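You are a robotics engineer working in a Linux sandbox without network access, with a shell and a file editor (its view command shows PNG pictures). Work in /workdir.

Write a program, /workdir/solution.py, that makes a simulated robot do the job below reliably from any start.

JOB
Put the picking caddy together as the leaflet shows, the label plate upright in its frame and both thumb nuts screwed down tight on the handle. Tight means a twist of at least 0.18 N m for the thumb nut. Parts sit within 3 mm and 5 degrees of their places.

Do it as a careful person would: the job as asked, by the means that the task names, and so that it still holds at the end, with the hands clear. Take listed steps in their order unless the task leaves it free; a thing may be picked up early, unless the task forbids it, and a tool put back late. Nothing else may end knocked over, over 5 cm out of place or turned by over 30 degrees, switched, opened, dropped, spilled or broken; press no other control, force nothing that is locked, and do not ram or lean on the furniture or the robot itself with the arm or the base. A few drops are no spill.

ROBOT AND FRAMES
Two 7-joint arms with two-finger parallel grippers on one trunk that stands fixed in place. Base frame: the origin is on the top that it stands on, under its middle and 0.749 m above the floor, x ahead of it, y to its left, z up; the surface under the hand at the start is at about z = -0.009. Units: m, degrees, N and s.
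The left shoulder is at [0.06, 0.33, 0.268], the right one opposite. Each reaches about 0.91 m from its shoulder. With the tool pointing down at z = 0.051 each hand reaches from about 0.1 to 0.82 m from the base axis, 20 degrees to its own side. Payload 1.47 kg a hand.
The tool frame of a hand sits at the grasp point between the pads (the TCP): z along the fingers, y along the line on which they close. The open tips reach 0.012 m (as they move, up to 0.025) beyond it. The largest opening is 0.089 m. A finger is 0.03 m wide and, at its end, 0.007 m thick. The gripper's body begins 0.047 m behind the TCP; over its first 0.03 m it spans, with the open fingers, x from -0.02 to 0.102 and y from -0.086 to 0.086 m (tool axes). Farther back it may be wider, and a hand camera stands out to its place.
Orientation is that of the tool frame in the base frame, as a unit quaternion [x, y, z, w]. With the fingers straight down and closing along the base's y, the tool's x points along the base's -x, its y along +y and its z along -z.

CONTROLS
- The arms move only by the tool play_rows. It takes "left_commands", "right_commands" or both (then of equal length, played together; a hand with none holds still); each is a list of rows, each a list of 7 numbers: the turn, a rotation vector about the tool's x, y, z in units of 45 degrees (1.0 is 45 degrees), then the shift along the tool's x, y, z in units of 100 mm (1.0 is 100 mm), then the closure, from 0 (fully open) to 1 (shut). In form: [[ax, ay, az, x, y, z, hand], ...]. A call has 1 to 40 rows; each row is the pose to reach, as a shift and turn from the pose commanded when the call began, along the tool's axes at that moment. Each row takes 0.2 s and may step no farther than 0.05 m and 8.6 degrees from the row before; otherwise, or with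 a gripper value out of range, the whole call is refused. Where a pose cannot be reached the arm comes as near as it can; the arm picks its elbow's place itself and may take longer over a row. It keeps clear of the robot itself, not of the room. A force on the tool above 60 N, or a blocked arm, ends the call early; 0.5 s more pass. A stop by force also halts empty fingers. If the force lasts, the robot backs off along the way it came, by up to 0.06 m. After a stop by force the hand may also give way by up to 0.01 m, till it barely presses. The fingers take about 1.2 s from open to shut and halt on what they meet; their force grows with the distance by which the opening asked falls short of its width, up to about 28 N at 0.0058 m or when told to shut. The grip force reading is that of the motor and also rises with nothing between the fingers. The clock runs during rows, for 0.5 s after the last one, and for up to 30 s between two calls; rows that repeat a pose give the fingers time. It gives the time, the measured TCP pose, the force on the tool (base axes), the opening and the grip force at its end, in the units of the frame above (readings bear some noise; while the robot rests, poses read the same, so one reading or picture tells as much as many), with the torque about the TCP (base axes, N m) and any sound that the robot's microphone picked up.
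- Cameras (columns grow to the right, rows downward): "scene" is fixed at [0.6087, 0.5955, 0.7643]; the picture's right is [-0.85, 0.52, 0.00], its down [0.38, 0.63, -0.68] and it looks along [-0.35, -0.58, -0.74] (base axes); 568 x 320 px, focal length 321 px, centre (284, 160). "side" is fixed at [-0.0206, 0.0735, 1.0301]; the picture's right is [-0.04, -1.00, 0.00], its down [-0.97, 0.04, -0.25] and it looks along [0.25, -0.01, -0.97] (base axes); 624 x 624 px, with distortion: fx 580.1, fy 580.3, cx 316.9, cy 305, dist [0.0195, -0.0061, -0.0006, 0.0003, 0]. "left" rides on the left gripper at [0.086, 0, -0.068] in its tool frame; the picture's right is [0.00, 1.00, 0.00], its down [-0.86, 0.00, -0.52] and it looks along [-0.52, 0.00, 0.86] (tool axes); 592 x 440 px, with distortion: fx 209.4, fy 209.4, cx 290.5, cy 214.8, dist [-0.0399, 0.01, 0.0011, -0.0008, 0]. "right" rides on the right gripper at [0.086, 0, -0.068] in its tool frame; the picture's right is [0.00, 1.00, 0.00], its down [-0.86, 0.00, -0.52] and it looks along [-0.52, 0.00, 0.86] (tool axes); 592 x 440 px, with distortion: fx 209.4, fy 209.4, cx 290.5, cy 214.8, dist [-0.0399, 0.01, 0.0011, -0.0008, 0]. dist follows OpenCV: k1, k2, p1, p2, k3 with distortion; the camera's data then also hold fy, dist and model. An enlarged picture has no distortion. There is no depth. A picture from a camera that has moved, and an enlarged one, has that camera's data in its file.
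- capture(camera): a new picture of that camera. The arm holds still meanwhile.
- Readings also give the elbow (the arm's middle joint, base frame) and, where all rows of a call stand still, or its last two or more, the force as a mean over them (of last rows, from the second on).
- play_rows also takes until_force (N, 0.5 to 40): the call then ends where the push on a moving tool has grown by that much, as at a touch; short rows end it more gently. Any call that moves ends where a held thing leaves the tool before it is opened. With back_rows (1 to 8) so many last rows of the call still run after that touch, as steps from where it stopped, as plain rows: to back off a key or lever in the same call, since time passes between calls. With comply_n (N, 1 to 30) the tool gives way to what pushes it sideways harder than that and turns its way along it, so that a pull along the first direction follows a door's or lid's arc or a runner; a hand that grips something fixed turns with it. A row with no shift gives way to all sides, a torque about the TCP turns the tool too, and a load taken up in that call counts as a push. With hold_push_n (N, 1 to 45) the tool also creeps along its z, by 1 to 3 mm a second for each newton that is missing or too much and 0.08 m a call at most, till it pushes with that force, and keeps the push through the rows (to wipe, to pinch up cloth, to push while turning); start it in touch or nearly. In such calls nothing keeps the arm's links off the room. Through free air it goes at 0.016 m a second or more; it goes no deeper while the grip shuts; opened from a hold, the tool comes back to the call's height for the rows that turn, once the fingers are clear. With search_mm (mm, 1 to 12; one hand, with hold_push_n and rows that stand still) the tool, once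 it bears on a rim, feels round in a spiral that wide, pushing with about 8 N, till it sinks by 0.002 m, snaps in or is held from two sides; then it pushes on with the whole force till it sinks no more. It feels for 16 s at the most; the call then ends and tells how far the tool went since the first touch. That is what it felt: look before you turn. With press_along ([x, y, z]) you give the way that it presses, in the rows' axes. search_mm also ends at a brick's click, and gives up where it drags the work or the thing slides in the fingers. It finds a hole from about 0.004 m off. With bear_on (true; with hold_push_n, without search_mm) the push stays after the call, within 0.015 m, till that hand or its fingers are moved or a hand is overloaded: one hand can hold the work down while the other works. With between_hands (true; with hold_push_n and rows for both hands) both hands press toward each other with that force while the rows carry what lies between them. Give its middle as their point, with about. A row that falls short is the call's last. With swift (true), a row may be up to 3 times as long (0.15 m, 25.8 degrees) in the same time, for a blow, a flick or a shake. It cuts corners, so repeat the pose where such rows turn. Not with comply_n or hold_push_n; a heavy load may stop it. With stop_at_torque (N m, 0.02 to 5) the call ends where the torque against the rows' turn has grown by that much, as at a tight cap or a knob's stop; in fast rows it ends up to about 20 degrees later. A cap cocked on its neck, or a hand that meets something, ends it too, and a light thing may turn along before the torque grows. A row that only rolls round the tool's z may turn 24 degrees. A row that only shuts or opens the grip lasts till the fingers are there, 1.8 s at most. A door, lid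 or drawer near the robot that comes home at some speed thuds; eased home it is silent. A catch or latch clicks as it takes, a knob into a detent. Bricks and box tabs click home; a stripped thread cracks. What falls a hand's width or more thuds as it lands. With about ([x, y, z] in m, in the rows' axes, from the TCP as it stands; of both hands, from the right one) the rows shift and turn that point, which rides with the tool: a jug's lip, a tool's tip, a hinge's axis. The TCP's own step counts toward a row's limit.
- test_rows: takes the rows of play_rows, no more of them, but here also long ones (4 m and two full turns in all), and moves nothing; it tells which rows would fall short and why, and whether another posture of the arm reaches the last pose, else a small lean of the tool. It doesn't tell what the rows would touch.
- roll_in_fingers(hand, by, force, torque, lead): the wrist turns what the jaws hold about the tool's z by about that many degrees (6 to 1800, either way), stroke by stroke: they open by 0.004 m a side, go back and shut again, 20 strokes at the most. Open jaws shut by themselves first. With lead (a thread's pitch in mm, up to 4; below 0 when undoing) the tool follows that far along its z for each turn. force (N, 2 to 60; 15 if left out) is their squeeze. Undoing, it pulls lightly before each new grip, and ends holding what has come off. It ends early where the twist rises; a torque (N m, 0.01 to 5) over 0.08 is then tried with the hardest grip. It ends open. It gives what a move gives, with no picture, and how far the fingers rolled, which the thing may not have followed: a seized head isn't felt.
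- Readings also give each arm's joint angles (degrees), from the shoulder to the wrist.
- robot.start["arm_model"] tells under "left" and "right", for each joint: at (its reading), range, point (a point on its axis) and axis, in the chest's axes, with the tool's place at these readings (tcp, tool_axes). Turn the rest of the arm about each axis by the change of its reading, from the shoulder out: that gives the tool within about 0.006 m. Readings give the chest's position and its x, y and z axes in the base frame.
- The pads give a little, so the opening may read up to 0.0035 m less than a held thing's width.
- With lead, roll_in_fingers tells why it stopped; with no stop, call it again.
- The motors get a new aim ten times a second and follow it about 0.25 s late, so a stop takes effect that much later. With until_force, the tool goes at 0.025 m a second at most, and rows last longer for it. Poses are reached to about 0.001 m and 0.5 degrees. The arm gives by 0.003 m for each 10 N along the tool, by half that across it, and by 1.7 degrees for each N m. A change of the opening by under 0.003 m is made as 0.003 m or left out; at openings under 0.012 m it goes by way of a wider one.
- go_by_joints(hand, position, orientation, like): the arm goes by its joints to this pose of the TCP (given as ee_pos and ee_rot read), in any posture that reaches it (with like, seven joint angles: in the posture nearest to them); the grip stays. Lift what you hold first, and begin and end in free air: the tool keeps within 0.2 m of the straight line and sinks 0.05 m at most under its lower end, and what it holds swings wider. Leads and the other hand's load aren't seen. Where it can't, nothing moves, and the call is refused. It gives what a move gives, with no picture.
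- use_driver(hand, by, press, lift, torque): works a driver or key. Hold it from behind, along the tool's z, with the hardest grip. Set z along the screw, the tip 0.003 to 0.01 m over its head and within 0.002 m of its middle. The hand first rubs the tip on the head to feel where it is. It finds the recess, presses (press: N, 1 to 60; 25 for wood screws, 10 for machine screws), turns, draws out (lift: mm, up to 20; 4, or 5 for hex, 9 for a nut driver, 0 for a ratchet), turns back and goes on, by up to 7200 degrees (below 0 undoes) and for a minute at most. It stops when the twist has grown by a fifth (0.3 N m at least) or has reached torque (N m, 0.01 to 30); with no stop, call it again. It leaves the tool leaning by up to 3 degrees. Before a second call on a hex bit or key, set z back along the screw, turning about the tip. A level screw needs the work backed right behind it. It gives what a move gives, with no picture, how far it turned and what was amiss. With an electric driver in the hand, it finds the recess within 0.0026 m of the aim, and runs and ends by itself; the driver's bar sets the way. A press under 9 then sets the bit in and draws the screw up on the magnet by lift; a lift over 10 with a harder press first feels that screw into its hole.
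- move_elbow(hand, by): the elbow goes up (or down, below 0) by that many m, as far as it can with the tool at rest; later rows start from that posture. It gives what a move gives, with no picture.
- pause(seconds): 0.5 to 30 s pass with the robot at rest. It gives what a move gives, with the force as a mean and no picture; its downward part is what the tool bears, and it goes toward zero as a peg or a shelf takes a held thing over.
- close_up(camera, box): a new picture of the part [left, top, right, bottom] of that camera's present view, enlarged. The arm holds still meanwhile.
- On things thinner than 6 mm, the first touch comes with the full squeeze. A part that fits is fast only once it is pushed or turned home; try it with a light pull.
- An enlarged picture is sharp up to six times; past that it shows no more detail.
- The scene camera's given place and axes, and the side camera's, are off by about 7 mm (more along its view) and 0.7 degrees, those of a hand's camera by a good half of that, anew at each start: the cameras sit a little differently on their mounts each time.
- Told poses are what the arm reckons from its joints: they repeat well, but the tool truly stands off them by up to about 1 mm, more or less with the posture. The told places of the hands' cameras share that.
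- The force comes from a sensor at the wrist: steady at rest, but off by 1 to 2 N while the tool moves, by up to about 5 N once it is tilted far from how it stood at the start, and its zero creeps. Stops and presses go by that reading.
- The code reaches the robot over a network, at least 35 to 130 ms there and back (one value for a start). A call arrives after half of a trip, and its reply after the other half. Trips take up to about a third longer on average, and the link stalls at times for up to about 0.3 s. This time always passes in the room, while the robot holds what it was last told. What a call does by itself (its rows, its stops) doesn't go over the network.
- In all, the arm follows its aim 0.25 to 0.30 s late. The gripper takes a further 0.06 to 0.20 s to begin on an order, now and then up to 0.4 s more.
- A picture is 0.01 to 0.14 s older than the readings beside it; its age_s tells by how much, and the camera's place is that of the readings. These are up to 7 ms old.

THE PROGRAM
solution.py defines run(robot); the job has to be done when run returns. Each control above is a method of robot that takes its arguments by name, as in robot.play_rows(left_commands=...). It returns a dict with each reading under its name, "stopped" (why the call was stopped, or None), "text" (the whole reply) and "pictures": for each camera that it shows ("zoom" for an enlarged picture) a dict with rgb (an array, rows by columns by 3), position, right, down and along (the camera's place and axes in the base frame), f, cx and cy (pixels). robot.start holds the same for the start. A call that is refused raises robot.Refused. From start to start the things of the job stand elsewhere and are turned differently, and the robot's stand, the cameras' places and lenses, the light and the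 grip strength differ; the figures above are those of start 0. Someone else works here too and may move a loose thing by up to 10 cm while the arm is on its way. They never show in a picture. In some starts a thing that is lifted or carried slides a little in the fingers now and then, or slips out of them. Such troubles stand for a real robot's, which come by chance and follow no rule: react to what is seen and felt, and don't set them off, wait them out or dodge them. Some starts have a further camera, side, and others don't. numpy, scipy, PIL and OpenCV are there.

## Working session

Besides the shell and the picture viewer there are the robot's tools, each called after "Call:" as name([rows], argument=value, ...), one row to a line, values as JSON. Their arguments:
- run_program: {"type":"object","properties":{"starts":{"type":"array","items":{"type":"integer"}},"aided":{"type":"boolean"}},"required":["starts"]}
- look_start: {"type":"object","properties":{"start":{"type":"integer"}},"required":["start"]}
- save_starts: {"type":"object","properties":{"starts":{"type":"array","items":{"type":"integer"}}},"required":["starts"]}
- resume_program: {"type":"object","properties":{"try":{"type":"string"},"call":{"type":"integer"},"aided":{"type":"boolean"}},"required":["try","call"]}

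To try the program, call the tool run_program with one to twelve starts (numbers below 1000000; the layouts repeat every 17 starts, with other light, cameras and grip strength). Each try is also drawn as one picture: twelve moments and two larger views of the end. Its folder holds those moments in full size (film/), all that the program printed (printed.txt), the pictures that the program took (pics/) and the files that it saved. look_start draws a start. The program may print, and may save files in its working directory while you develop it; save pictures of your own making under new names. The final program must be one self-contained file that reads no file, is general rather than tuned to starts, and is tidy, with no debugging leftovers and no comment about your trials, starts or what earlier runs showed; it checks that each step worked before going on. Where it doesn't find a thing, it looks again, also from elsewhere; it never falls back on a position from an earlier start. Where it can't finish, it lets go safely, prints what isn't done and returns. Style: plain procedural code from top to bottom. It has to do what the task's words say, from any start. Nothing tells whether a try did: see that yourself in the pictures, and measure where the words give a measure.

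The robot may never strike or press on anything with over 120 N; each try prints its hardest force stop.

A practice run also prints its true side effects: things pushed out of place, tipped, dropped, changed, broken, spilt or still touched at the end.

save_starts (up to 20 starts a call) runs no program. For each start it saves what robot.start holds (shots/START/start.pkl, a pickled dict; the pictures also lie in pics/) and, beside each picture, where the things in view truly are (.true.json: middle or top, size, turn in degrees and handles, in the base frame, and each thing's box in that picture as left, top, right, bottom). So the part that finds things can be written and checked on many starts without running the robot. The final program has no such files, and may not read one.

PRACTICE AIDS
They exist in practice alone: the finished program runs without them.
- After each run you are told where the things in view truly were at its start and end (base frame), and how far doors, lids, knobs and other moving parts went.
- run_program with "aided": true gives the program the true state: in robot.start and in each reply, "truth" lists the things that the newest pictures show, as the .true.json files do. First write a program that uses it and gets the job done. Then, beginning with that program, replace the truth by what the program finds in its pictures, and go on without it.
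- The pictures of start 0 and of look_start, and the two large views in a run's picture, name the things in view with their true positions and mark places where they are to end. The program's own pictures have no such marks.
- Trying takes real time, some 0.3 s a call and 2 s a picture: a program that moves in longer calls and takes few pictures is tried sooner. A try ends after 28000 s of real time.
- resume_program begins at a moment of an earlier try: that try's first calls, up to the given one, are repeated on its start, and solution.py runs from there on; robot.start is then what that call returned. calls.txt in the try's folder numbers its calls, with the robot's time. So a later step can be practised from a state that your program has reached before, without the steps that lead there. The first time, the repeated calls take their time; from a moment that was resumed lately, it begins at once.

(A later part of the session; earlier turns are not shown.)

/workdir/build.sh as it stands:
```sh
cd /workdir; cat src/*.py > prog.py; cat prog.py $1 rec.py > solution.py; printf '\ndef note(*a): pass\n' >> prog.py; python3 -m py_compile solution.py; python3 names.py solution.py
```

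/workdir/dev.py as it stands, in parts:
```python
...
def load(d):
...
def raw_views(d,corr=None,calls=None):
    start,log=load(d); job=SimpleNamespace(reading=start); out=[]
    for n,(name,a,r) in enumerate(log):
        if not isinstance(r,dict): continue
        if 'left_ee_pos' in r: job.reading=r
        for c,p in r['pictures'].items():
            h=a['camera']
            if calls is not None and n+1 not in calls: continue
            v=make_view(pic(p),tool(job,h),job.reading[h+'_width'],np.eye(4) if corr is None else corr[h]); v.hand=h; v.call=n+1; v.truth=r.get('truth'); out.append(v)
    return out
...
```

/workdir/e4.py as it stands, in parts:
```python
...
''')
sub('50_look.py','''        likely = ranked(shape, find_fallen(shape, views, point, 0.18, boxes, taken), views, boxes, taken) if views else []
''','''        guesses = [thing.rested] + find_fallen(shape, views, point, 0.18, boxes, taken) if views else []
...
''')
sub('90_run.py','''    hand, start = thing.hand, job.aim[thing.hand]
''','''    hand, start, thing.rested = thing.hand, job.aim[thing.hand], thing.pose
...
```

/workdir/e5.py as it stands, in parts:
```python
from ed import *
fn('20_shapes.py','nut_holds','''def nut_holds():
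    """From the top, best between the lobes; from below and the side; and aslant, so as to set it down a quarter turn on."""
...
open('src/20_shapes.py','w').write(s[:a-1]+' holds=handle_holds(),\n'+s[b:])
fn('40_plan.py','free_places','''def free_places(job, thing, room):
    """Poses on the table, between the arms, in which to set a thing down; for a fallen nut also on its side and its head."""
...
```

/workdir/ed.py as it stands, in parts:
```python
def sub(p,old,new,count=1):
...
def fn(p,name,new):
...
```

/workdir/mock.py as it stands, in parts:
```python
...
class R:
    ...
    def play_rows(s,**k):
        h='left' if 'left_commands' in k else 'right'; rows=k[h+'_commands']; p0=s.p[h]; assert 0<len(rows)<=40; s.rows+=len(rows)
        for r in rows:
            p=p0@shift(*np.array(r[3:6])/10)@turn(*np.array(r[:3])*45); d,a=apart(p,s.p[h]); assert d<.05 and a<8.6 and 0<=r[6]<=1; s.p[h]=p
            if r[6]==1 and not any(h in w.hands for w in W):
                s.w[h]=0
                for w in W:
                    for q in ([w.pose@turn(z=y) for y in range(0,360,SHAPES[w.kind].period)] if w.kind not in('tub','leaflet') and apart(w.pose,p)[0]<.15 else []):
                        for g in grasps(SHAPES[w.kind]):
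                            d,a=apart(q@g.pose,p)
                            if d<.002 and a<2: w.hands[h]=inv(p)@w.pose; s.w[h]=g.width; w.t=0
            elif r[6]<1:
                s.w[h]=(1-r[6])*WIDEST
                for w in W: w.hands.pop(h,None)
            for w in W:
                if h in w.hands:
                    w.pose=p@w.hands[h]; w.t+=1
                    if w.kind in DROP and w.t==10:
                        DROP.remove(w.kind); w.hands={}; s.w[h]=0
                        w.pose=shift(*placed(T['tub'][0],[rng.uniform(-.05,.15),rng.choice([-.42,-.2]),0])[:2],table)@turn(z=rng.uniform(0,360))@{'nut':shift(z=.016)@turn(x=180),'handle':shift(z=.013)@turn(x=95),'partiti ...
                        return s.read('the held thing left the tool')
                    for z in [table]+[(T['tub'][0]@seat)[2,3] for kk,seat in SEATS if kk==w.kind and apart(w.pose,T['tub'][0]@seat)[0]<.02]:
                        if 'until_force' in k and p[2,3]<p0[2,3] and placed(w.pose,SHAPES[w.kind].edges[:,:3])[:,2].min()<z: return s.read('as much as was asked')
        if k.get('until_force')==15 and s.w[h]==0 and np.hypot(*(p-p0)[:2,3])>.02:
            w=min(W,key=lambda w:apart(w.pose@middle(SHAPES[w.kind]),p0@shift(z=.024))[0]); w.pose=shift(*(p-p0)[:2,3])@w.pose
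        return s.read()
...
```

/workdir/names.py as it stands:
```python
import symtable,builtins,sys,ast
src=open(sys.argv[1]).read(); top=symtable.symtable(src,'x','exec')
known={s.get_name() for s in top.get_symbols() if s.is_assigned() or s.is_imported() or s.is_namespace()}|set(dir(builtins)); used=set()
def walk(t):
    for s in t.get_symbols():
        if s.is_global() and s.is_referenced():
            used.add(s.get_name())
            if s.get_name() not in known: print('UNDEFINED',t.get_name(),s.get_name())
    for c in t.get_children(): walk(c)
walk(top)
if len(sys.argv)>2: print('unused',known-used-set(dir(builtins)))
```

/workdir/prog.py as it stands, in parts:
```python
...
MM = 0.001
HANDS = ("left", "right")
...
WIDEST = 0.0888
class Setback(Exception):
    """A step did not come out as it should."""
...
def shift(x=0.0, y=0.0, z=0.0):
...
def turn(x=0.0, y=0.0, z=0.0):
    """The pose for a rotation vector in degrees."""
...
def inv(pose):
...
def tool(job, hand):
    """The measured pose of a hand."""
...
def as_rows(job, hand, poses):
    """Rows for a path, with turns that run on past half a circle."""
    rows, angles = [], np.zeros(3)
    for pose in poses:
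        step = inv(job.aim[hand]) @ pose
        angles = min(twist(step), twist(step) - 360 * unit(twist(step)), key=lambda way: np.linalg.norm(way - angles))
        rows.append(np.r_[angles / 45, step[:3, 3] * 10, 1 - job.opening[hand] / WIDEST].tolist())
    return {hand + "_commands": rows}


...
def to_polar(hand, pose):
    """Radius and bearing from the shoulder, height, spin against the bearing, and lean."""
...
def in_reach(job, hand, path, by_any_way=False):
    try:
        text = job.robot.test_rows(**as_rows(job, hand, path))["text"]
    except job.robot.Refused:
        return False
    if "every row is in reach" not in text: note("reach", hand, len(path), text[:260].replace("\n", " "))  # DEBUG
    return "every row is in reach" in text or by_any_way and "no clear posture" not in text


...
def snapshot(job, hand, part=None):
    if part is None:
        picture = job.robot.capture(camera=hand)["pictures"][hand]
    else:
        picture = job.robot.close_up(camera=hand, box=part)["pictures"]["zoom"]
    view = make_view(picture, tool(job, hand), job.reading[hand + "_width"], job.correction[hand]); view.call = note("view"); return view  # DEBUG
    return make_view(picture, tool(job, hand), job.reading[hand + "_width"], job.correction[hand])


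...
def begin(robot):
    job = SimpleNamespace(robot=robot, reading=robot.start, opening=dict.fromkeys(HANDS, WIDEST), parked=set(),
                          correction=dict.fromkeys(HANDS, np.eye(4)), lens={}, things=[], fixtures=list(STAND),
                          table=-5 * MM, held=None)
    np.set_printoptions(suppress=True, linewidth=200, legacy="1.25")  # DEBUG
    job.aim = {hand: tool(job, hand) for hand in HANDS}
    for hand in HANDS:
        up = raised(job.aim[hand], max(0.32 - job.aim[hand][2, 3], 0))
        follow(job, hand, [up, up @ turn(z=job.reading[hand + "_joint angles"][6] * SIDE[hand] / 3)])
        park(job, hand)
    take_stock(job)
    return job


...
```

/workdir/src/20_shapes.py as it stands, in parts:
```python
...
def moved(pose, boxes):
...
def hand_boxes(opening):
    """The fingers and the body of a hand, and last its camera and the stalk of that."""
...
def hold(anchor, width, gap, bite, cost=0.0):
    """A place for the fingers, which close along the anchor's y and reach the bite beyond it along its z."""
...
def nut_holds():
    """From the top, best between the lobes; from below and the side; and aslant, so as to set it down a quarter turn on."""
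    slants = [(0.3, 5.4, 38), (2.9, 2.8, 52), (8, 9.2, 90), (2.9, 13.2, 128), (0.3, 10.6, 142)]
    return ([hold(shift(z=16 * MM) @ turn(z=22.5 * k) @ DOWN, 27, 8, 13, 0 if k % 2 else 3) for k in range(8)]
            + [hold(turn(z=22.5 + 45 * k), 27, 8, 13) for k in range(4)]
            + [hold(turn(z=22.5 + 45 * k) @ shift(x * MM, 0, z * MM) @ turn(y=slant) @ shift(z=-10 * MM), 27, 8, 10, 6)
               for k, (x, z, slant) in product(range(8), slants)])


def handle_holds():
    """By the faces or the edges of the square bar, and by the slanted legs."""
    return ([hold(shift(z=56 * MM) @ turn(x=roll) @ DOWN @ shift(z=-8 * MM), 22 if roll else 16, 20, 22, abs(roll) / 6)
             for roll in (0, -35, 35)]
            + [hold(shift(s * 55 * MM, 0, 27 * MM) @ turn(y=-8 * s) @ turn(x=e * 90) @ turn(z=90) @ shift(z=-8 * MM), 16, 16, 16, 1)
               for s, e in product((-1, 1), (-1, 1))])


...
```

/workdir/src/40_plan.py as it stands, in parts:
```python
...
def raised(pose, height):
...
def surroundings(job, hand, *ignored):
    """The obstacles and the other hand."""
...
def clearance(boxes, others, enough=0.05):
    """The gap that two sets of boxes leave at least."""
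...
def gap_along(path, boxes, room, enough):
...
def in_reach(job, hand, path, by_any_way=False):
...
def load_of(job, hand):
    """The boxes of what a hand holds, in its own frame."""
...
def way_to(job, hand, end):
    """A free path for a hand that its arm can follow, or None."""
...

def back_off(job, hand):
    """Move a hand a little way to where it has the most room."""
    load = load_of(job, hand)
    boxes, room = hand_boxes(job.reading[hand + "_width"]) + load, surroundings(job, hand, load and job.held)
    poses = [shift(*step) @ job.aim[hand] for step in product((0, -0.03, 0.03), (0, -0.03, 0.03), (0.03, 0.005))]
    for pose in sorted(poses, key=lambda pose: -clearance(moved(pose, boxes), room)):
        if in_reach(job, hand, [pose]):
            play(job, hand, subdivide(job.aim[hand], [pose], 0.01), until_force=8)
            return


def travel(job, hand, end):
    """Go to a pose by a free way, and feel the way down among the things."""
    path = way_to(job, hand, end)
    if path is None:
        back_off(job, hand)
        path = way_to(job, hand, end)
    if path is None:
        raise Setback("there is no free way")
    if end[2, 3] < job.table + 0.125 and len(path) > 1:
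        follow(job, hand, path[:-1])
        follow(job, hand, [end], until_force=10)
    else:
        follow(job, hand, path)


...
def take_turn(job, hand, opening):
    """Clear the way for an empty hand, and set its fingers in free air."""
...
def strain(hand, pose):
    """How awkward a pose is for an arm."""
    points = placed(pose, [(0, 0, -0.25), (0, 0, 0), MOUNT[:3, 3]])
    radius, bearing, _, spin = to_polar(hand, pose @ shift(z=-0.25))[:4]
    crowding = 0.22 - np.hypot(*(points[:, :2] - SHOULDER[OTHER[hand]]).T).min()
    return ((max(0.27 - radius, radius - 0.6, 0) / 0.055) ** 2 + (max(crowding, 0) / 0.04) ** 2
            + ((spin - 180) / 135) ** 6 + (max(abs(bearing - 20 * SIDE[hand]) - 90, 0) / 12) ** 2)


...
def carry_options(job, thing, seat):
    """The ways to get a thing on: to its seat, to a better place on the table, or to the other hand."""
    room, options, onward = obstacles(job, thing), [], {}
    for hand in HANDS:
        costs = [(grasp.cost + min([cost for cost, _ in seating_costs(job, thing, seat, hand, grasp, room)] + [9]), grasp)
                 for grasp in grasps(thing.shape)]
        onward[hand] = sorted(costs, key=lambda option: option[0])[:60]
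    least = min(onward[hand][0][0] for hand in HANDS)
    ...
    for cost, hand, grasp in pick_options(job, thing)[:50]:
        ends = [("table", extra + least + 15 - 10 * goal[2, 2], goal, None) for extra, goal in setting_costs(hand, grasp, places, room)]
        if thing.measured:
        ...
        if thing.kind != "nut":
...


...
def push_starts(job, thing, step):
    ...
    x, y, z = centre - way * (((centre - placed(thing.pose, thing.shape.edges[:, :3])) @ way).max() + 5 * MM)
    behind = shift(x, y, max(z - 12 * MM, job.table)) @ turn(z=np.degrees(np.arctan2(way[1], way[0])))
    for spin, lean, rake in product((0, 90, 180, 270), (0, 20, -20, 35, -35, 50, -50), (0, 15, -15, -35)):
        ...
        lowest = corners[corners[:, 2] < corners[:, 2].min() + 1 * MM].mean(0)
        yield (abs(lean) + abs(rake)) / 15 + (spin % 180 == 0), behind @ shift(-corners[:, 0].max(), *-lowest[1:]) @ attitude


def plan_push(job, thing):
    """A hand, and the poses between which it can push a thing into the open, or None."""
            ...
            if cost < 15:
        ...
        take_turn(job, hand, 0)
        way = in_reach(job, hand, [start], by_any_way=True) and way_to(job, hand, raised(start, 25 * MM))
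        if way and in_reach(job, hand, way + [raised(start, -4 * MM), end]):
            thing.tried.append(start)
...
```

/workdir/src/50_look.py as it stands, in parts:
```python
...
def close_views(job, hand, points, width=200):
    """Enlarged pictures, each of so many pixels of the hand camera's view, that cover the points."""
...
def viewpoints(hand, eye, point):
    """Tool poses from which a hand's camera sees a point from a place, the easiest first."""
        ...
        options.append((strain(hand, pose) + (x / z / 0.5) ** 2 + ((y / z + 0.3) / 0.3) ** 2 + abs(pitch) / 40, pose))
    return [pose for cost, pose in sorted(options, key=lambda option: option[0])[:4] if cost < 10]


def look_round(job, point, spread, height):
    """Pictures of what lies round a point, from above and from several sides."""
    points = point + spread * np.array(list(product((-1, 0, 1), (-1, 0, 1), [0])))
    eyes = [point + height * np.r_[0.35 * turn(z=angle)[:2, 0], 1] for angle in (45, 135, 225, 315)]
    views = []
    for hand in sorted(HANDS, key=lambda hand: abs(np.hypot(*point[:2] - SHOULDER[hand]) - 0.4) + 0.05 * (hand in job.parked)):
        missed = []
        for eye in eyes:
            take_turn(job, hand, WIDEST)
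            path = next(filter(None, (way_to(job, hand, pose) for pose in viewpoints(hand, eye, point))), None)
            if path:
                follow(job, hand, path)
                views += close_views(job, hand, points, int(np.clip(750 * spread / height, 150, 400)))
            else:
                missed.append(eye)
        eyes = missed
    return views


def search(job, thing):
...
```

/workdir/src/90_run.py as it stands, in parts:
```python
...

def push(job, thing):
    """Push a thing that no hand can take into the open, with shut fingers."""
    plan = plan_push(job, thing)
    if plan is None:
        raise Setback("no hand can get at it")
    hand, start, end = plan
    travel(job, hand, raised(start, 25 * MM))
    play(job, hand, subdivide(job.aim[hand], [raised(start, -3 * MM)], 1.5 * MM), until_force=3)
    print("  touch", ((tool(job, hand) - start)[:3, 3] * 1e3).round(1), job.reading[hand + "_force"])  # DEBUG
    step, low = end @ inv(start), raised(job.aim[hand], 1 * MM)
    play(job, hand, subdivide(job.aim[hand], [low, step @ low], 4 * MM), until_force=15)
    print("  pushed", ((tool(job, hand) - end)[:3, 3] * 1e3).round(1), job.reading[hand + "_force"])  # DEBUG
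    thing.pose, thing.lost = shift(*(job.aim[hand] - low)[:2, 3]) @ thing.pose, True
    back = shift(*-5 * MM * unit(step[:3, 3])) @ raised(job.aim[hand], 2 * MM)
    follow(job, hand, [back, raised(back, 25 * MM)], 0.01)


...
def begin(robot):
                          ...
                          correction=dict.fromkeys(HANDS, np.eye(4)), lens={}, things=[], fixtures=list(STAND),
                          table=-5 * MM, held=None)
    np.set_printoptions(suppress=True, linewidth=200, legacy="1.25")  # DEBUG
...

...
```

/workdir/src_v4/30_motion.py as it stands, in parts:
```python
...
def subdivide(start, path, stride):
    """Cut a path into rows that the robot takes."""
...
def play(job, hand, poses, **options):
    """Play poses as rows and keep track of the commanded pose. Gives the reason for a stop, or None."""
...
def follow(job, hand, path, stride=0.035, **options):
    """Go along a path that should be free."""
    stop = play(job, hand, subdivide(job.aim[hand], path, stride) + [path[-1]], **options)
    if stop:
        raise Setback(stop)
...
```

```bash
cd /workdir && grep -h -A4 "plan handle.*27\.\]" runs/01[4679]_*/log.txt | grep "gripped\|held" | sed 's/  */ /g' | cut -c1-120; export OMP_NUM_THREADS=1; python3 mock.py 5 nut handle | tail -2; sh build.sh
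```

```text
[1954] gripped 0.0163 [-1.0, -0.2, 0.5] [-0.3 0.1 -0.3]
[1965] refit handle held 4 [ 3.3 0.6 -2. ] [ 0.1 -0.4 5.9] 0.38 0.96
[1011] gripped 0.0164 [-0.3, 0.1, 0.0] [-0.3 0.1 -0.2]
[1023] refit handle held 4 [5.3 0.6 0.1] [-0.3 0.3 -5.1] 0.34 0.85
[628] gripped 0.0164 [0.7, 0.7, -0.2] [0.3 0.1 0.6]
[641] refit handle held 4 [-5.8 0. -0.5] [-0.9 0.8 5.5] 0.37 0.82
FAILED nut
calls 543 pics 143 rows 2775 cpu 30
```

Call:
run_program(starts=[9,26,25,28,43,42], aided=true)

```text
start 9: the program ran to its end; ended at 1063 s after 845 calls; force stops 0; side effects: none; picture: runs/021_start9/film.png
truly, at the start (base frame, m): long partition middle [0.355, -0.365, 0.035], turned -97.0 degrees; short divider middle [0.387, 0.255, 0.033], turned -7.0 degrees; short divider middle [0.381, 0.205, 0.033], turned -7.0 degrees; short divider middle [0.375, 0.156, 0.033], turned -7.0 degrees; short divider middle [0.37, 0.106, 0.033], turned -7.0 degrees; label plate middle [0.267, 0.173, 0.026], turned -97.0 degrees; carry handle middle [0.468, -0.438, 0.028], turned -100.0 degrees; thumb nut middle [0.118, -0.266, 0.004], turned -7.0 degrees; thumb nut middle [0.293, -0.315, 0.004], turned 172.0 degrees; leaflet middle [0.63, -0.074, 0.129], turned -107.0 degrees; caddy tub middle [0.284, -0.08, 0.041], turned -97.0 degrees
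truly, at the end (base frame, m): long partition middle [0.288, -0.08, 0.034], turned 84.0 degrees; short divider middle [0.253, -0.035, 0.032], turned -6.0 degrees; short divider middle [0.332, -0.042, 0.032], turned -7.0 degrees; short divider middle [0.245, -0.118, 0.032], turned -6.0 degrees; short divider middle [0.323, -0.126, 0.032], turned -6.0 degrees; label plate middle [0.205, -0.072, 0.055], turned -96.0 degrees; carry handle middle [0.289, -0.08, 0.1], turned 84.0 degrees; thumb nut middle [0.299, 0.029, 0.082], turned 70.0 degrees; thumb nut middle [0.276, -0.19, 0.082], turned 156.0 degrees
[845] ALL DONE

start 26: the program ran to its end; ended at 1073 s after 800 calls; force stops 0; side effects: none; picture: runs/021_start26/film.png
truly, at the start (base frame, m): long partition middle [0.355, -0.365, 0.035], turned -97.0 degrees; short divider middle [0.387, 0.255, 0.033], turned -7.0 degrees; short divider middle [0.381, 0.205, 0.033], turned -7.0 degrees; short divider middle [0.376, 0.156, 0.033], turned -7.0 degrees; short divider middle [0.37, 0.106, 0.033], turned -7.0 degrees; label plate middle [0.267, 0.173, 0.026], turned -97.0 degrees; carry handle middle [0.468, -0.438, 0.028], turned -100.0 degrees; thumb nut middle [0.118, -0.266, 0.004], turned -7.0 degrees; thumb nut middle [0.292, -0.315, 0.004], turned 172.0 degrees; leaflet middle [0.63, -0.075, 0.129], turned -107.0 degrees; caddy tub middle [0.284, -0.08, 0.041], turned -97.0 degrees
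truly, at the end (base frame, m): long partition middle [0.287, -0.082, 0.034], turned 84.0 degrees; short divider middle [0.252, -0.036, 0.032], turned -6.0 degrees; short divider middle [0.331, -0.044, 0.032], turned -5.0 degrees; short divider middle [0.243, -0.119, 0.032], turned -6.0 degrees; short divider middle [0.323, -0.127, 0.032], turned -6.0 degrees; label plate middle [0.206, -0.072, 0.055], turned -96.0 degrees; carry handle middle [0.287, -0.081, 0.1], turned 84.0 degrees; thumb nut middle [0.299, 0.028, 0.082], turned 73.0 degrees; thumb nut middle [0.276, -0.191, 0.082], turned 161.0 degrees
[800] ALL DONE

start 25: the program ran to its end; ended at 618 s after 999 calls; force stops 0; side effects: none; picture: runs/021_start25/film.png
truly, at the start (base frame, m): long partition middle [0.395, -0.21, 0.038], turned -88.0 degrees; short divider middle [0.329, 0.408, 0.036], turned 2.0 degrees; short divider middle [0.331, 0.358, 0.036], turned 2.0 degrees; short divider middle [0.333, 0.308, 0.036], turned 2.0 degrees; short divider middle [0.335, 0.258, 0.036], turned 2.0 degrees; label plate middle [0.223, 0.308, 0.029], turned -88.0 degrees; carry handle middle [0.34, -0.269, 0.031], turned -78.0 degrees; thumb nut middle [0.128, -0.211, 0.007], turned -8.0 degrees; thumb nut middle [0.053, -0.218, 0.007], turned 62.0 degrees; leaflet middle [0.507, 0.118, 0.132], turned -89.0 degrees; caddy tub middle [0.28, 0.061, 0.044], turned -88.0 degrees
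truly, at the end (base frame, m): long partition middle [0.285, 0.06, 0.037], turned -88.0 degrees; short divider middle [0.244, 0.1, 0.035], turned 2.0 degrees; short divider middle [0.322, 0.104, 0.035], turned 2.0 degrees; short divider middle [0.247, 0.016, 0.035], turned 2.0 degrees; short divider middle [0.325, 0.019, 0.035], turned 2.0 degrees; label plate middle [0.202, 0.056, 0.058], turned -88.0 degrees; carry handle middle [0.285, 0.059, 0.103], turned 93.0 degrees; thumb nut middle [0.128, -0.211, 0.007], turned -8.0 degrees; thumb nut middle [0.07, -0.154, 0.007], turned 60.0 degrees
[999] FAILED nut

start 28: the program ran to its end; ended at 955 s after 466 calls; force stops 0; side effects: none; picture: runs/021_start28/film.png
truly, at the start (base frame, m): long partition middle [0.37, -0.293, 0.035], turned -94.0 degrees; short divider middle [0.375, 0.328, 0.034], turned -4.0 degrees; short divider middle [0.372, 0.278, 0.034], turned -4.0 degrees; short divider middle [0.368, 0.228, 0.034], turned -4.0 degrees; short divider middle [0.364, 0.179, 0.034], turned -4.0 degrees; label plate middle [0.259, 0.241, 0.027], turned -94.0 degrees; carry handle middle [0.187, -0.312, 0.029], turned -82.0 degrees; thumb nut middle [0.127, -0.021, 0.005], turned -97.0 degrees; thumb nut middle [0.526, -0.231, 0.005], turned 143.0 degrees; caddy tub middle [0.287, -0.011, 0.042], turned -94.0 degrees; leaflet middle [0.626, 0.022, 0.13], turned -89.0 degrees
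truly, at the end (base frame, m): long partition middle [0.292, -0.012, 0.034], turned -94.0 degrees; short divider middle [0.255, 0.033, 0.033], turned -4.0 degrees; short divider middle [0.334, 0.028, 0.033], turned -4.0 degrees; short divider middle [0.25, -0.051, 0.033], turned -4.0 degrees; short divider middle [0.328, -0.056, 0.033], turned -4.0 degrees; label plate middle [0.21, -0.006, 0.056], turned -94.0 degrees; carry handle middle [0.292, -0.012, 0.101], turned -94.0 degrees; thumb nut middle [0.299, 0.098, 0.083], turned 18.0 degrees; thumb nut middle [0.284, -0.121, 0.083], turned 116.0 degrees
[466] ALL DONE

start 43: the program ran to its end; ended at 1118 s after 810 calls; force stops 0; side effects: none; picture: runs/021_start43/film.png
truly, at the start (base frame, m): long partition middle [0.355, -0.365, 0.035], turned -97.0 degrees; short divider middle [0.387, 0.255, 0.033], turned -7.0 degrees; short divider middle [0.381, 0.205, 0.033], turned -7.0 degrees; short divider middle [0.375, 0.156, 0.033], turned -7.0 degrees; short divider middle [0.37, 0.106, 0.033], turned -7.0 degrees; label plate middle [0.267, 0.173, 0.026], turned -97.0 degrees; carry handle middle [0.468, -0.438, 0.028], turned -100.0 degrees; thumb nut middle [0.118, -0.266, 0.004], turned -7.0 degrees; thumb nut middle [0.293, -0.315, 0.004], turned 172.0 degrees; leaflet middle [0.63, -0.074, 0.129], turned -107.0 degrees; caddy tub middle [0.284, -0.08, 0.041], turned -97.0 degrees
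truly, at the end (base frame, m): long partition middle [0.287, -0.081, 0.034], turned 84.0 degrees; short divider middle [0.252, -0.035, 0.032], turned -6.0 degrees; short divider middle [0.331, -0.043, 0.032], turned -6.0 degrees; short divider middle [0.244, -0.119, 0.032], turned -6.0 degrees; short divider middle [0.322, -0.128, 0.032], turned -6.0 degrees; label plate middle [0.205, -0.073, 0.055], turned -96.0 degrees; carry handle middle [0.288, -0.081, 0.1], turned 84.0 degrees; thumb nut middle [0.299, 0.028, 0.082], turned 105.0 degrees; thumb nut middle [0.275, -0.191, 0.082], turned 157.0 degrees
[810] ALL DONE

start 42: the program ran to its end; ended at 660 s after 934 calls; force stops 0; side effects: none; picture: runs/021_start42/film.png
truly, at the start (base frame, m): long partition middle [0.395, -0.21, 0.038], turned -88.0 degrees; short divider middle [0.329, 0.408, 0.036], turned 2.0 degrees; short divider middle [0.331, 0.358, 0.036], turned 2.0 degrees; short divider middle [0.333, 0.308, 0.036], turned 2.0 degrees; short divider middle [0.335, 0.258, 0.036], turned 2.0 degrees; label plate middle [0.223, 0.308, 0.029], turned -88.0 degrees; carry handle middle [0.34, -0.269, 0.031], turned -78.0 degrees; thumb nut middle [0.128, -0.211, 0.007], turned -8.0 degrees; thumb nut middle [0.053, -0.218, 0.007], turned 62.0 degrees; leaflet middle [0.507, 0.118, 0.132], turned -89.0 degrees; caddy tub middle [0.28, 0.061, 0.044], turned -88.0 degrees
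truly, at the end (base frame, m): long partition middle [0.284, 0.061, 0.037], turned -87.0 degrees; short divider middle [0.243, 0.101, 0.035], turned 2.0 degrees; short divider middle [0.321, 0.105, 0.035], turned 3.0 degrees; short divider middle [0.247, 0.017, 0.035], turned 2.0 degrees; short divider middle [0.326, 0.021, 0.035], turned 3.0 degrees; label plate middle [0.202, 0.058, 0.058], turned -88.0 degrees; carry handle middle [0.284, 0.061, 0.103], turned 92.0 degrees; thumb nut middle [0.128, -0.211, 0.007], turned -8.0 degrees; thumb nut middle [-0.035, -0.186, 0.007], turned 57.0 degrees
[934] FAILED nut
```

```bash
cd /workdir && python3 tb.py 021; for s in 25 42; do sed -n '/DONE handle/,$p' runs/021_start$s/log.txt | cut -c1-200; done; grep "plan nut" runs/020_start25/log.txt runs/01[1467]_start8/log.txt | cut -c1-150;  grep -A2 nudge runs/021_start9/log.txt;  OMP_NUM_THREADS=1 python3 mock.py 5 nut handle | grep "plan nut\|SETB" | cut -c1-150 | head
```

```text
== 021_start9 done 9 calls 845
   557@NUDGE <the arm fell short>sv=(0.15,-0.30,0.00)t2/0.61 772@Rtable15 792@Rseat0f 823@Rseat0 DONE
== 021_start25 done 7 calls 999
  nut: 322@Rtable10 nut?0.02/0.0 <it is not where it was>s <there is no free way> <there is no free way> <there is no free way> <there is no free way> <there is no free way> <there is no free way> <there is no free way> <there is no free way> <there is no free way>s <there is no free way> <there is no free way> <there is no free w
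== 021_start26 done 9 calls 800
   507@NUDGE <the arm fell short>sv=(0.15,-0.30,0.00)t3/0.63 728@Rtable14 748@Rseat0 778@Rseat0 DONE
== 021_start28 done 9 calls 466
  nut: 370@Rseat2 nut?0.02/0.0 <it is not where it was>sv=(0.06,-0.08,0.01)t3/0.65 414@Lseat7 444@Lseat0 DONE
== 021_start42 done 7 calls 934
  nut: 326@Rtable10 nut?0.03/0.0 <it is not where it was>s <there is no free way> <there is no free way> <there is no free way> <there is no free way>s <there is no free way> <there is no free way> <there is no free way> <there is no free way>s <there is no free way> <there is no free way> <there is no free way> <there is no free 
== 021_start43 done 9 calls 810
   554@NUDGE <the arm fell short>sv=(0.16,-0.30,0.00)t0/0.64 678@Rtable10 715@Rseat0f 746@Rseat0 769@Rseat1 790@Rseat1 DONE
[313] DONE handle
[322]  plan nut right table10.6 [  0.12  91.76   0.03 127.2  -18.86  23.33] [  0.3   35.12   0.03 167.38 -11.48  27.72] 3 0.027 [ 0.  0. 16.]
[331]   refit nut  2 [ 0.  -1.6 -0.3] [ 0.  -0.   6.7] 0.02 0.0
[331] SETBACK nut it is not where it was
[362]   search [ 0.05 -0.22 -0.  ] 3 [0.59, 0.58, 0.57]
[413] SETBACK nut there is no free way
[458] SETBACK nut there is no free way
[505] SETBACK nut there is no free way
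[552] SETBACK nut there is no free way
[599] SETBACK nut there is no free way
[648] SETBACK nut there is no free way
[692] SETBACK nut there is no free way
[735] SETBACK nut there is no free way
[782] SETBACK nut there is no free way
[809]   search [ 0.05 -0.22 -0.  ] 3 [0.61, 0.6, 0.53]
[859] SETBACK nut there is no free way
[908] SETBACK nut there is no free way
[947]    play  3.1 0.0 [0.0, 0.1, 0.3] 0.0888 []
[952] SETBACK nut there is no free way
[999] SETBACK nut there is no free way
[999] FAILED nut
[317] DONE handle
[326]  plan nut right table10.7 [  0.11  91.7    0.03 125.86 -18.29  23.78] [  0.3   35.12   0.03 167.38 -11.48  27.72] 3 0.027 [ 0.  0. 16.]
[335]   refit nut  2 [ 0.9 -1.1  0.4] [-0.   0.  -2.1] 0.03 0.0
[335] SETBACK nut it is not where it was
[366]   search [ 0.05 -0.22 -0.  ] 3 [0.67, 0.66, 0.66]
[393] SETBACK nut there is no free way
[436] SETBACK nut there is no free way
[479] SETBACK nut there is no free way
[524] SETBACK nut there is no free way
[551]   search [ 0.05 -0.22 -0.  ] 3 [0.66, 0.65, 0.65]
[578] SETBACK nut there is no free way
[621] SETBACK nut there is no free way
[664] SETBACK nut there is no free way
[709] SETBACK nut there is no free way
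[737]   search [ 0.05 -0.22 -0.  ] 3 [0.64, 0.64, 0.64]
[761] SETBACK nut there is no free way
[804] SETBACK nut there is no free way
[847] SETBACK nut there is no free way
[892] SETBACK nut there is no free way
[934] SETBACK nut there is no free way
[934] FAILED nut
runs/020_start25/log.txt:[374]  plan nut right table10.6 [  0.12  91.98   0.03 127.71 -19.16  23.09] [  0.3   35.12   0.03 167.38 -11.48  27.72] 3 0.0
runs/020_start25/log.txt:[395]  plan nut right seat0.8 [  0.29  35.31   0.03 167.19   0.    -0.  ] [  0.36  50.35   0.1  199.79  -0.    -0.  ] 1 0.027
runs/020_start25/log.txt:[427]  plan nut right seat0.8 [  0.36  51.06   0.11 197.32  -0.    -0.  ] [  0.36  50.7    0.1  243.94  -0.    -0.  ] 1 0.027
runs/020_start25/log.txt:[563]  plan nut right table9.0 [  0.14  60.23   0.03 183.68 -16.17   7.92] [  0.3   35.21   0.03 167.29  -6.89  16.63] 26 0.0
runs/014_start8/log.txt:[400]  plan nut right table10.4 [  0.12  92.48   0.03 123.46 -17.61  24.29] [  0.3   35.12   0.03 167.38 -11.48  27.72] 1 0.02
runs/014_start8/log.txt:[413]  plan nut right seat0.5 [  0.29  35.31   0.03 167.19   0.    -0.  ] [  0.36  50.67   0.1  199.35  -0.    -0.  ] 1 0.027 
runs/014_start8/log.txt:[519]  plan nut right table9.6 [  0.14  60.22   0.03 181.78 -13.24   7.04] [  0.3   35.23   0.03 167.27  -5.74  13.86] 12 0.02
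runs/014_start8/log.txt:[532]  plan nut right seat1.3 [  0.29  35.31   0.03 167.19   0.    -0.  ] [  0.55  66.21   0.1  183.73  -0.    -0.  ] 1 0.027 
runs/017_start8/log.txt:[1080]  plan nut right table11.0 [  0.12  92.2    0.03 124.62 -17.98  24.01] [  0.3   35.12   0.03 167.38 -11.48  27.72] 3 0.0
runs/017_start8/log.txt:[1418]  plan nut left seat6.4 [  0.55 -82.72   0.03 279.7   -2.34   7.65] [  0.27 -35.9    0.11 240.92  -3.38   7.25] 5 0.027 
[557]  nudge nut right 16.2 [  0.11  72.64   0.03 231.   -47.62   4.73] [ 0.042 -0.042]
[561]   touch [ 0.3  0.4 -1.7] [0.8, -0.6, 1.4]
[562]   pushed [0.1 0.6 0.5] [-0.2, 1.0, 4.4]
SETBACK handle it slipped out of the fingers
 plan nut right table10.1 [  0.11  67.84   0.03 153.66 -19.88  22.47] [  0.32  40.47   0.03 117.03  11.48  27.72] 4 0.027 [ 0.  0. 16.]
SETBACK nut it slipped out of the fingers
 plan nut right table25.8 [  0.29  -0.65   0.02 186.32  -0.    -0.  ] [  0.52  39.52   0.02 207.98   0.    -0.  ] 1 0.027 [0. 0. 0.]
 plan nut right table25.8 [  0.52  39.52   0.02 207.98   0.    -0.  ] [  0.52  39.52   0.02 117.98   0.    -0.  ] 1 0.027 [0. 0. 0.]
 plan nut right table25.8 [  0.52  39.52   0.02 207.98   0.    -0.  ] [  0.52  39.52   0.02 252.98   0.    -0.  ] 1 0.027 [0. 0. 0.]
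 plan nut right table26.0 [  0.52  39.52   0.02 207.98   0.    -0.  ] [ 0.52 39.52  0.02 72.98  0.   -0.  ] 1 0.027 [0. 0. 0.]
 plan nut left table26.1 [  0.52 -39.52   0.02 197.02   0.    -0.  ] [  0.52 -39.52   0.02 107.02   0.    -0.  ] 1 0.027 [0. 0. 0.]
 plan nut left table26.2 [  0.52 -39.52   0.02 197.02   0.    -0.  ] [  0.52 -39.52   0.02  62.02   0.    -0.  ] 1 0.027 [0. 0. 0.]
 plan nut right table26.5 [  0.52  39.52   0.02 207.98   0.    -0.  ] [  0.52  39.52   0.02 297.98   0.    -0.  ] 1 0.027 [0. 0. 0.]
```

```bash
cd /workdir && cat > t31.py <<'EOF'
from dev import *
d,lo,hi=sys.argv[1],int(sys.argv[2]),int(sys.argv[3])
start,log=load('runs/'+d); last=None
for n,(name,a,r) in enumerate(log,1):
    if lo<=n<=hi:
        h='left' if 'left_commands' in a or a.get('hand')=='left' else 'right'
        if isinstance(r,str): print(n,name,'REFUSED',r[:100])
        elif name=='test_rows':
            t=(h,len(a[h+'_commands']),r['text'][:170].replace('\n',' ').replace('hand would fall short','').replace('the arm would meet','meet'))
            if t!=last: print(n,'  test',*t)
            last=t
        elif 'left_ee_pos' in r and name not in('close_up','capture'): p=tool(SimpleNamespace(reading=r),h); print(n,name,h,p[:3,3].round(3),to_polar(h,p).round(2),r[h+'_joint angles'],np.round(r[h+'_elbow'],2),r['stopped'] and r['stopped'][:60])
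EOF
python3 t31.py 021_start42 366 402
```

```text
367   test right 7 every row is in reach
368 play_rows right [ 0.19  -0.688  0.32 ] [  0.38 -70.04   0.32 180.15   0.16   0.03] [-32.0, -23.0, -31.2, 120.8, -11.8, 79.4, 11.0] [-0.02 -0.31  0.56] None
369   test left 11 every row is in reach
370 play_rows left [ 0.049 -0.11   0.367] [  0.44 -91.38   0.37 121.34 -19.94  34.72] [27.9, -23.6, 35.8, 120.7, 54.2, 82.6, -98.0] [-0.02  0.34  0.55] None
371 play_rows left [ 0.05  -0.11   0.159] [  0.44 -91.37   0.16 121.36 -19.88  34.89] [28.1, -6.3, 48.0, 140.4, 61.6, 50.6, -117.7] [0.04 0.29 0.56] None
373   test left 4 left : row 2, 3, 4 (row 2: meet the other arm; short by 0.016 m and 13.0 degrees; another posture of the arm reaches the last pose)
374   test left 4 left : row 2, 3, 4 (row 2: meet the other arm; short by 0.021 m and 17.0 degrees; another posture of the arm reaches the last pose)
375   test left 4 left : row 3 (row 3: meet the other arm; short by 0.009 m and 7.0 degrees; another posture of the arm reaches the last pose)
376   test left 4 every row is in reach
377 play_rows left [-0.023 -0.167  0.199] [  0.5  -99.5    0.2   69.37   0.19  -0.17] [44.6, 15.1, 59.5, 111.5, -14.9, 61.8, -99.6] [0.1  0.23 0.54] None
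379   test left 3 every row is in reach
380 play_rows left [-0.055 -0.175  0.199] [   0.52 -102.85    0.2   162.75    0.      0.  ] [60.4, 14.9, 46.3, 108.5, -12.2, 61.6, -8.5] [0.08 0.22 0.54] None
382   test left 11 left : row 1, 2, 3, 4, 5, 6, 7, 8, 9, 10, 11 (row 1: meet the other arm; short by 0.03 m and 0.0 degrees; another posture of the arm re
383   test left 11 left : row 1, 2, 3, 4, 5, 6, 7 (row 1: meet the other arm; short by 0.13 m and 0.0 degrees; another posture of the arm reaches the last
384   test left 11 left : row 2, 3, 4, 5, 6 (row 2: meet the other arm; short by 0.149 m and 18.0 degrees; another posture of the arm reaches the last pos
385   test left 10 left : row 1, 2, 3, 4, 5 (row 1: meet the other arm; short by 0.147 m and 18.0 degrees; another posture of the arm reaches the last pos
387   test left 1 every row is in reach
388 play_rows left [-0.055 -0.175  0.229] [   0.52 -102.82    0.23  162.72   -0.06    0.1 ] [59.8, 13.0, 47.0, 105.4, -10.4, 65.9, -9.9] [0.08 0.22 0.54] None
389   test left 11 left : row 1, 2, 3, 4, 5, 6, 7 (row 1: meet the other arm; short by 0.03 m and 0.0 degrees; another posture of the arm reaches the last
390   test left 11 left : row 1, 2, 3, 4, 5, 6, 7 (row 1: meet the other arm; short by 0.131 m and 0.0 degrees; another posture of the arm reaches the las
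391   test left 10 left : row 1, 2, 3, 4, 5, 6, 7, 8, 9, 10 (row 1: meet the other arm; short by 0.151 m and 19.0 degrees; another posture of the arm reac
394   test left 3 left : row 1, 2, 3 (row 1: meet the other arm; short by 0.076 m and 14.0 degrees; another posture of the arm reaches the last pose)
397   test left 4 left : row 1, 2, 3, 4 (row 1: meet the other arm; short by 0.03 m and 0.0 degrees; another posture of the arm reaches the last pose)
398   test left 4 left : row 1, 2, 3, 4 (row 1: meet the other arm; short by 0.131 m and 0.0 degrees; another posture of the arm reaches the last pose)
399   test left 3 left : row 1, 2, 3 (row 1: meet the other arm; short by 0.09 m and 21.0 degrees; another posture of the arm reaches the last pose)
402   test left 4 left : row 1, 2, 3, 4 (row 1: meet the other arm; short by 0.03 m and 0.0 degrees; another posture of the arm reaches the last pose)
```

```bash
cd /workdir && cat > e6.py <<'EOF'
from ed import *
sub('20_shapes.py','hold(turn(z=22.5 + 45 * k), 27, 8, 13)','hold(turn(z=22.5 + 45 * k), 27, 8, 13, 6)')
sub('20_shapes.py','turn(y=-8 * s)','turn(y=-7 * s)')
sub('40_plan.py','least + 15 - 10 * goal[2, 2]','least + 12 - 7 * goal[2, 2]')
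sub('40_plan.py','- 90, 0) / 12) ** 2)','- 90, 0) / 10) ** 3)')
fn('40_plan.py','back_off','''def back_off(job, hand):
    """Move a hand out of a tight spot step by step: a little way to where it has the most room, then back the way it came."""
    load = load_of(job, hand)
    boxes, room = hand_boxes(job.reading[hand + "_width"]) + load, surroundings(job, hand, load and job.held)
    near = [shift(*step) @ job.aim[hand] for step in product((0, -0.03, 0.03), (0, -0.03, 0.03), (0.03, 0.005))]
    near.sort(key=lambda pose: -clearance(moved(pose, boxes), room))
    for poses in [near] + [[pose] for pose in job.trail[hand][:-15:-1]]:
        least = min(clearance(moved(job.aim[hand], boxes), room), 2 * MM) - 1 * MM
        for pose in poses:
            if gap_along([job.aim[hand], pose], boxes, room, 2 * MM) > least and in_reach(job, hand, [pose]):
                play(job, hand, subdivide(job.aim[hand], [pose], 0.02), until_force=10)
                print("  backoff", len(poses))  # DEBUG
                yield pose
                break
''')
fn('40_plan.py','travel','''def travel(job, hand, end):
    """Go to a pose by a free way, and feel the way down among the things."""
    path = way_to(job, hand, end) or next(filter(None, (way_to(job, hand, end) for _ in back_off(job, hand))), None)
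    if path is None:
        raise Setback("there is no free way")
    if end[2, 3] < job.table + 0.125 and len(path) > 1:
        follow(job, hand, path[:-1])
        follow(job, hand, [end], until_force=10)
    else:
        follow(job, hand, path)
''')
sub('30_motion.py','''    """Go along a path that should be free."""
''','''    """Go along a path that should be free."""
    job.trail[hand] += [job.aim[hand]] + path[:-1]
''')
sub('90_run.py','table=-5 * MM, held=None)','table=-5 * MM, held=None, trail={hand: [] for hand in HANDS})')
fn('50_look.py','look_round','''def look_round(job, point, spread, height):
    """Pictures of what lies round a point, from above and from three or four sides."""
    points = point + spread * np.array(list(product((-1, 0, 1), (-1, 0, 1), [0])))
    eyes = [point + height * np.r_[(0.35 if angle % 90 else 0.65) * turn(z=angle)[:2, 0], 1]
            for angle in (45, 135, 225, 315, 0, 90, 270, 180)]
    poses = {hand: [viewpoints(hand, eye, point) for eye in eyes] for hand in HANDS}
    views, visited = [], set()
    for hand in sorted(HANDS, key=lambda hand: 3 * (hand in job.parked) - sum(map(len, poses[hand][:4]))):
        take_turn(job, hand, WIDEST)
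        for k in sorted(set(range(len(eyes))) - visited):
            path = len(visited) < 4 and next(filter(None, (way_to(job, hand, pose) for pose in poses[hand][k])), None)
            if path:
                follow(job, hand, path)
                views += close_views(job, hand, points, int(np.clip(750 * spread / height, 150, 400)))
                visited.add(k)
        if len(visited) >= 3:
            break
    return views
''')
sub('50_look.py','if cost < 10]','if cost < 8]')
sub('40_plan.py','way_to(job, hand, raised(start, 25 * MM))','way_to(job, hand, behind(start))')
sub('40_plan.py','way + [raised(start, -4 * MM), end])','way + [raised(start, 5 * MM), raised(start, -3 * MM), end, behind(end)])')
sub('40_plan.py','behind = shift(x, y, max','spot = shift(x, y, max')
sub('40_plan.py','behind @ shift(-corners','spot @ shift(-corners')
sub('40_plan.py','''def plan_push(job, thing):''','''def behind(pose):
    return raised(pose, 5 * MM) @ shift(z=-25 * MM)


def plan_push(job, thing):''')
fn('90_run.py','push','''def push(job, thing):
    """Push a thing that no hand can take into the open, with shut fingers."""
    plan = plan_push(job, thing)
    if plan is None:
        raise Setback("no hand can get at it")
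    hand, start, end = plan
    travel(job, hand, behind(start))
    play(job, hand, subdivide(job.aim[hand], [raised(start, 5 * MM), raised(start, -3 * MM)], 1.5 * MM), until_force=3)
    print("  touch", ((tool(job, hand) - start)[:3, 3] * 1e3).round(1), job.reading[hand + "_force"])  # DEBUG
    step, low = end @ inv(start), raised(job.aim[hand], 1 * MM)
    play(job, hand, subdivide(job.aim[hand], [low, step @ low], 4 * MM), until_force=15)
    print("  pushed", ((tool(job, hand) - end)[:3, 3] * 1e3).round(1), job.reading[hand + "_force"])  # DEBUG
    thing.pose, thing.lost = shift(*(job.aim[hand] - low)[:2, 3]) @ thing.pose, True
    follow(job, hand, [behind(job.aim[hand])], 0.01)
''')
EOF
python3 e6.py; export OMP_NUM_THREADS=1; python3 mock.py 5 nut handle | tail -2;  python3 mock.py 8 label partition | tail -2; sh build.sh
```

```text
ALL DONE
calls 406 pics 146 rows 2029 cpu 24
ALL DONE
calls 443 pics 162 rows 2367 cpu 25
```

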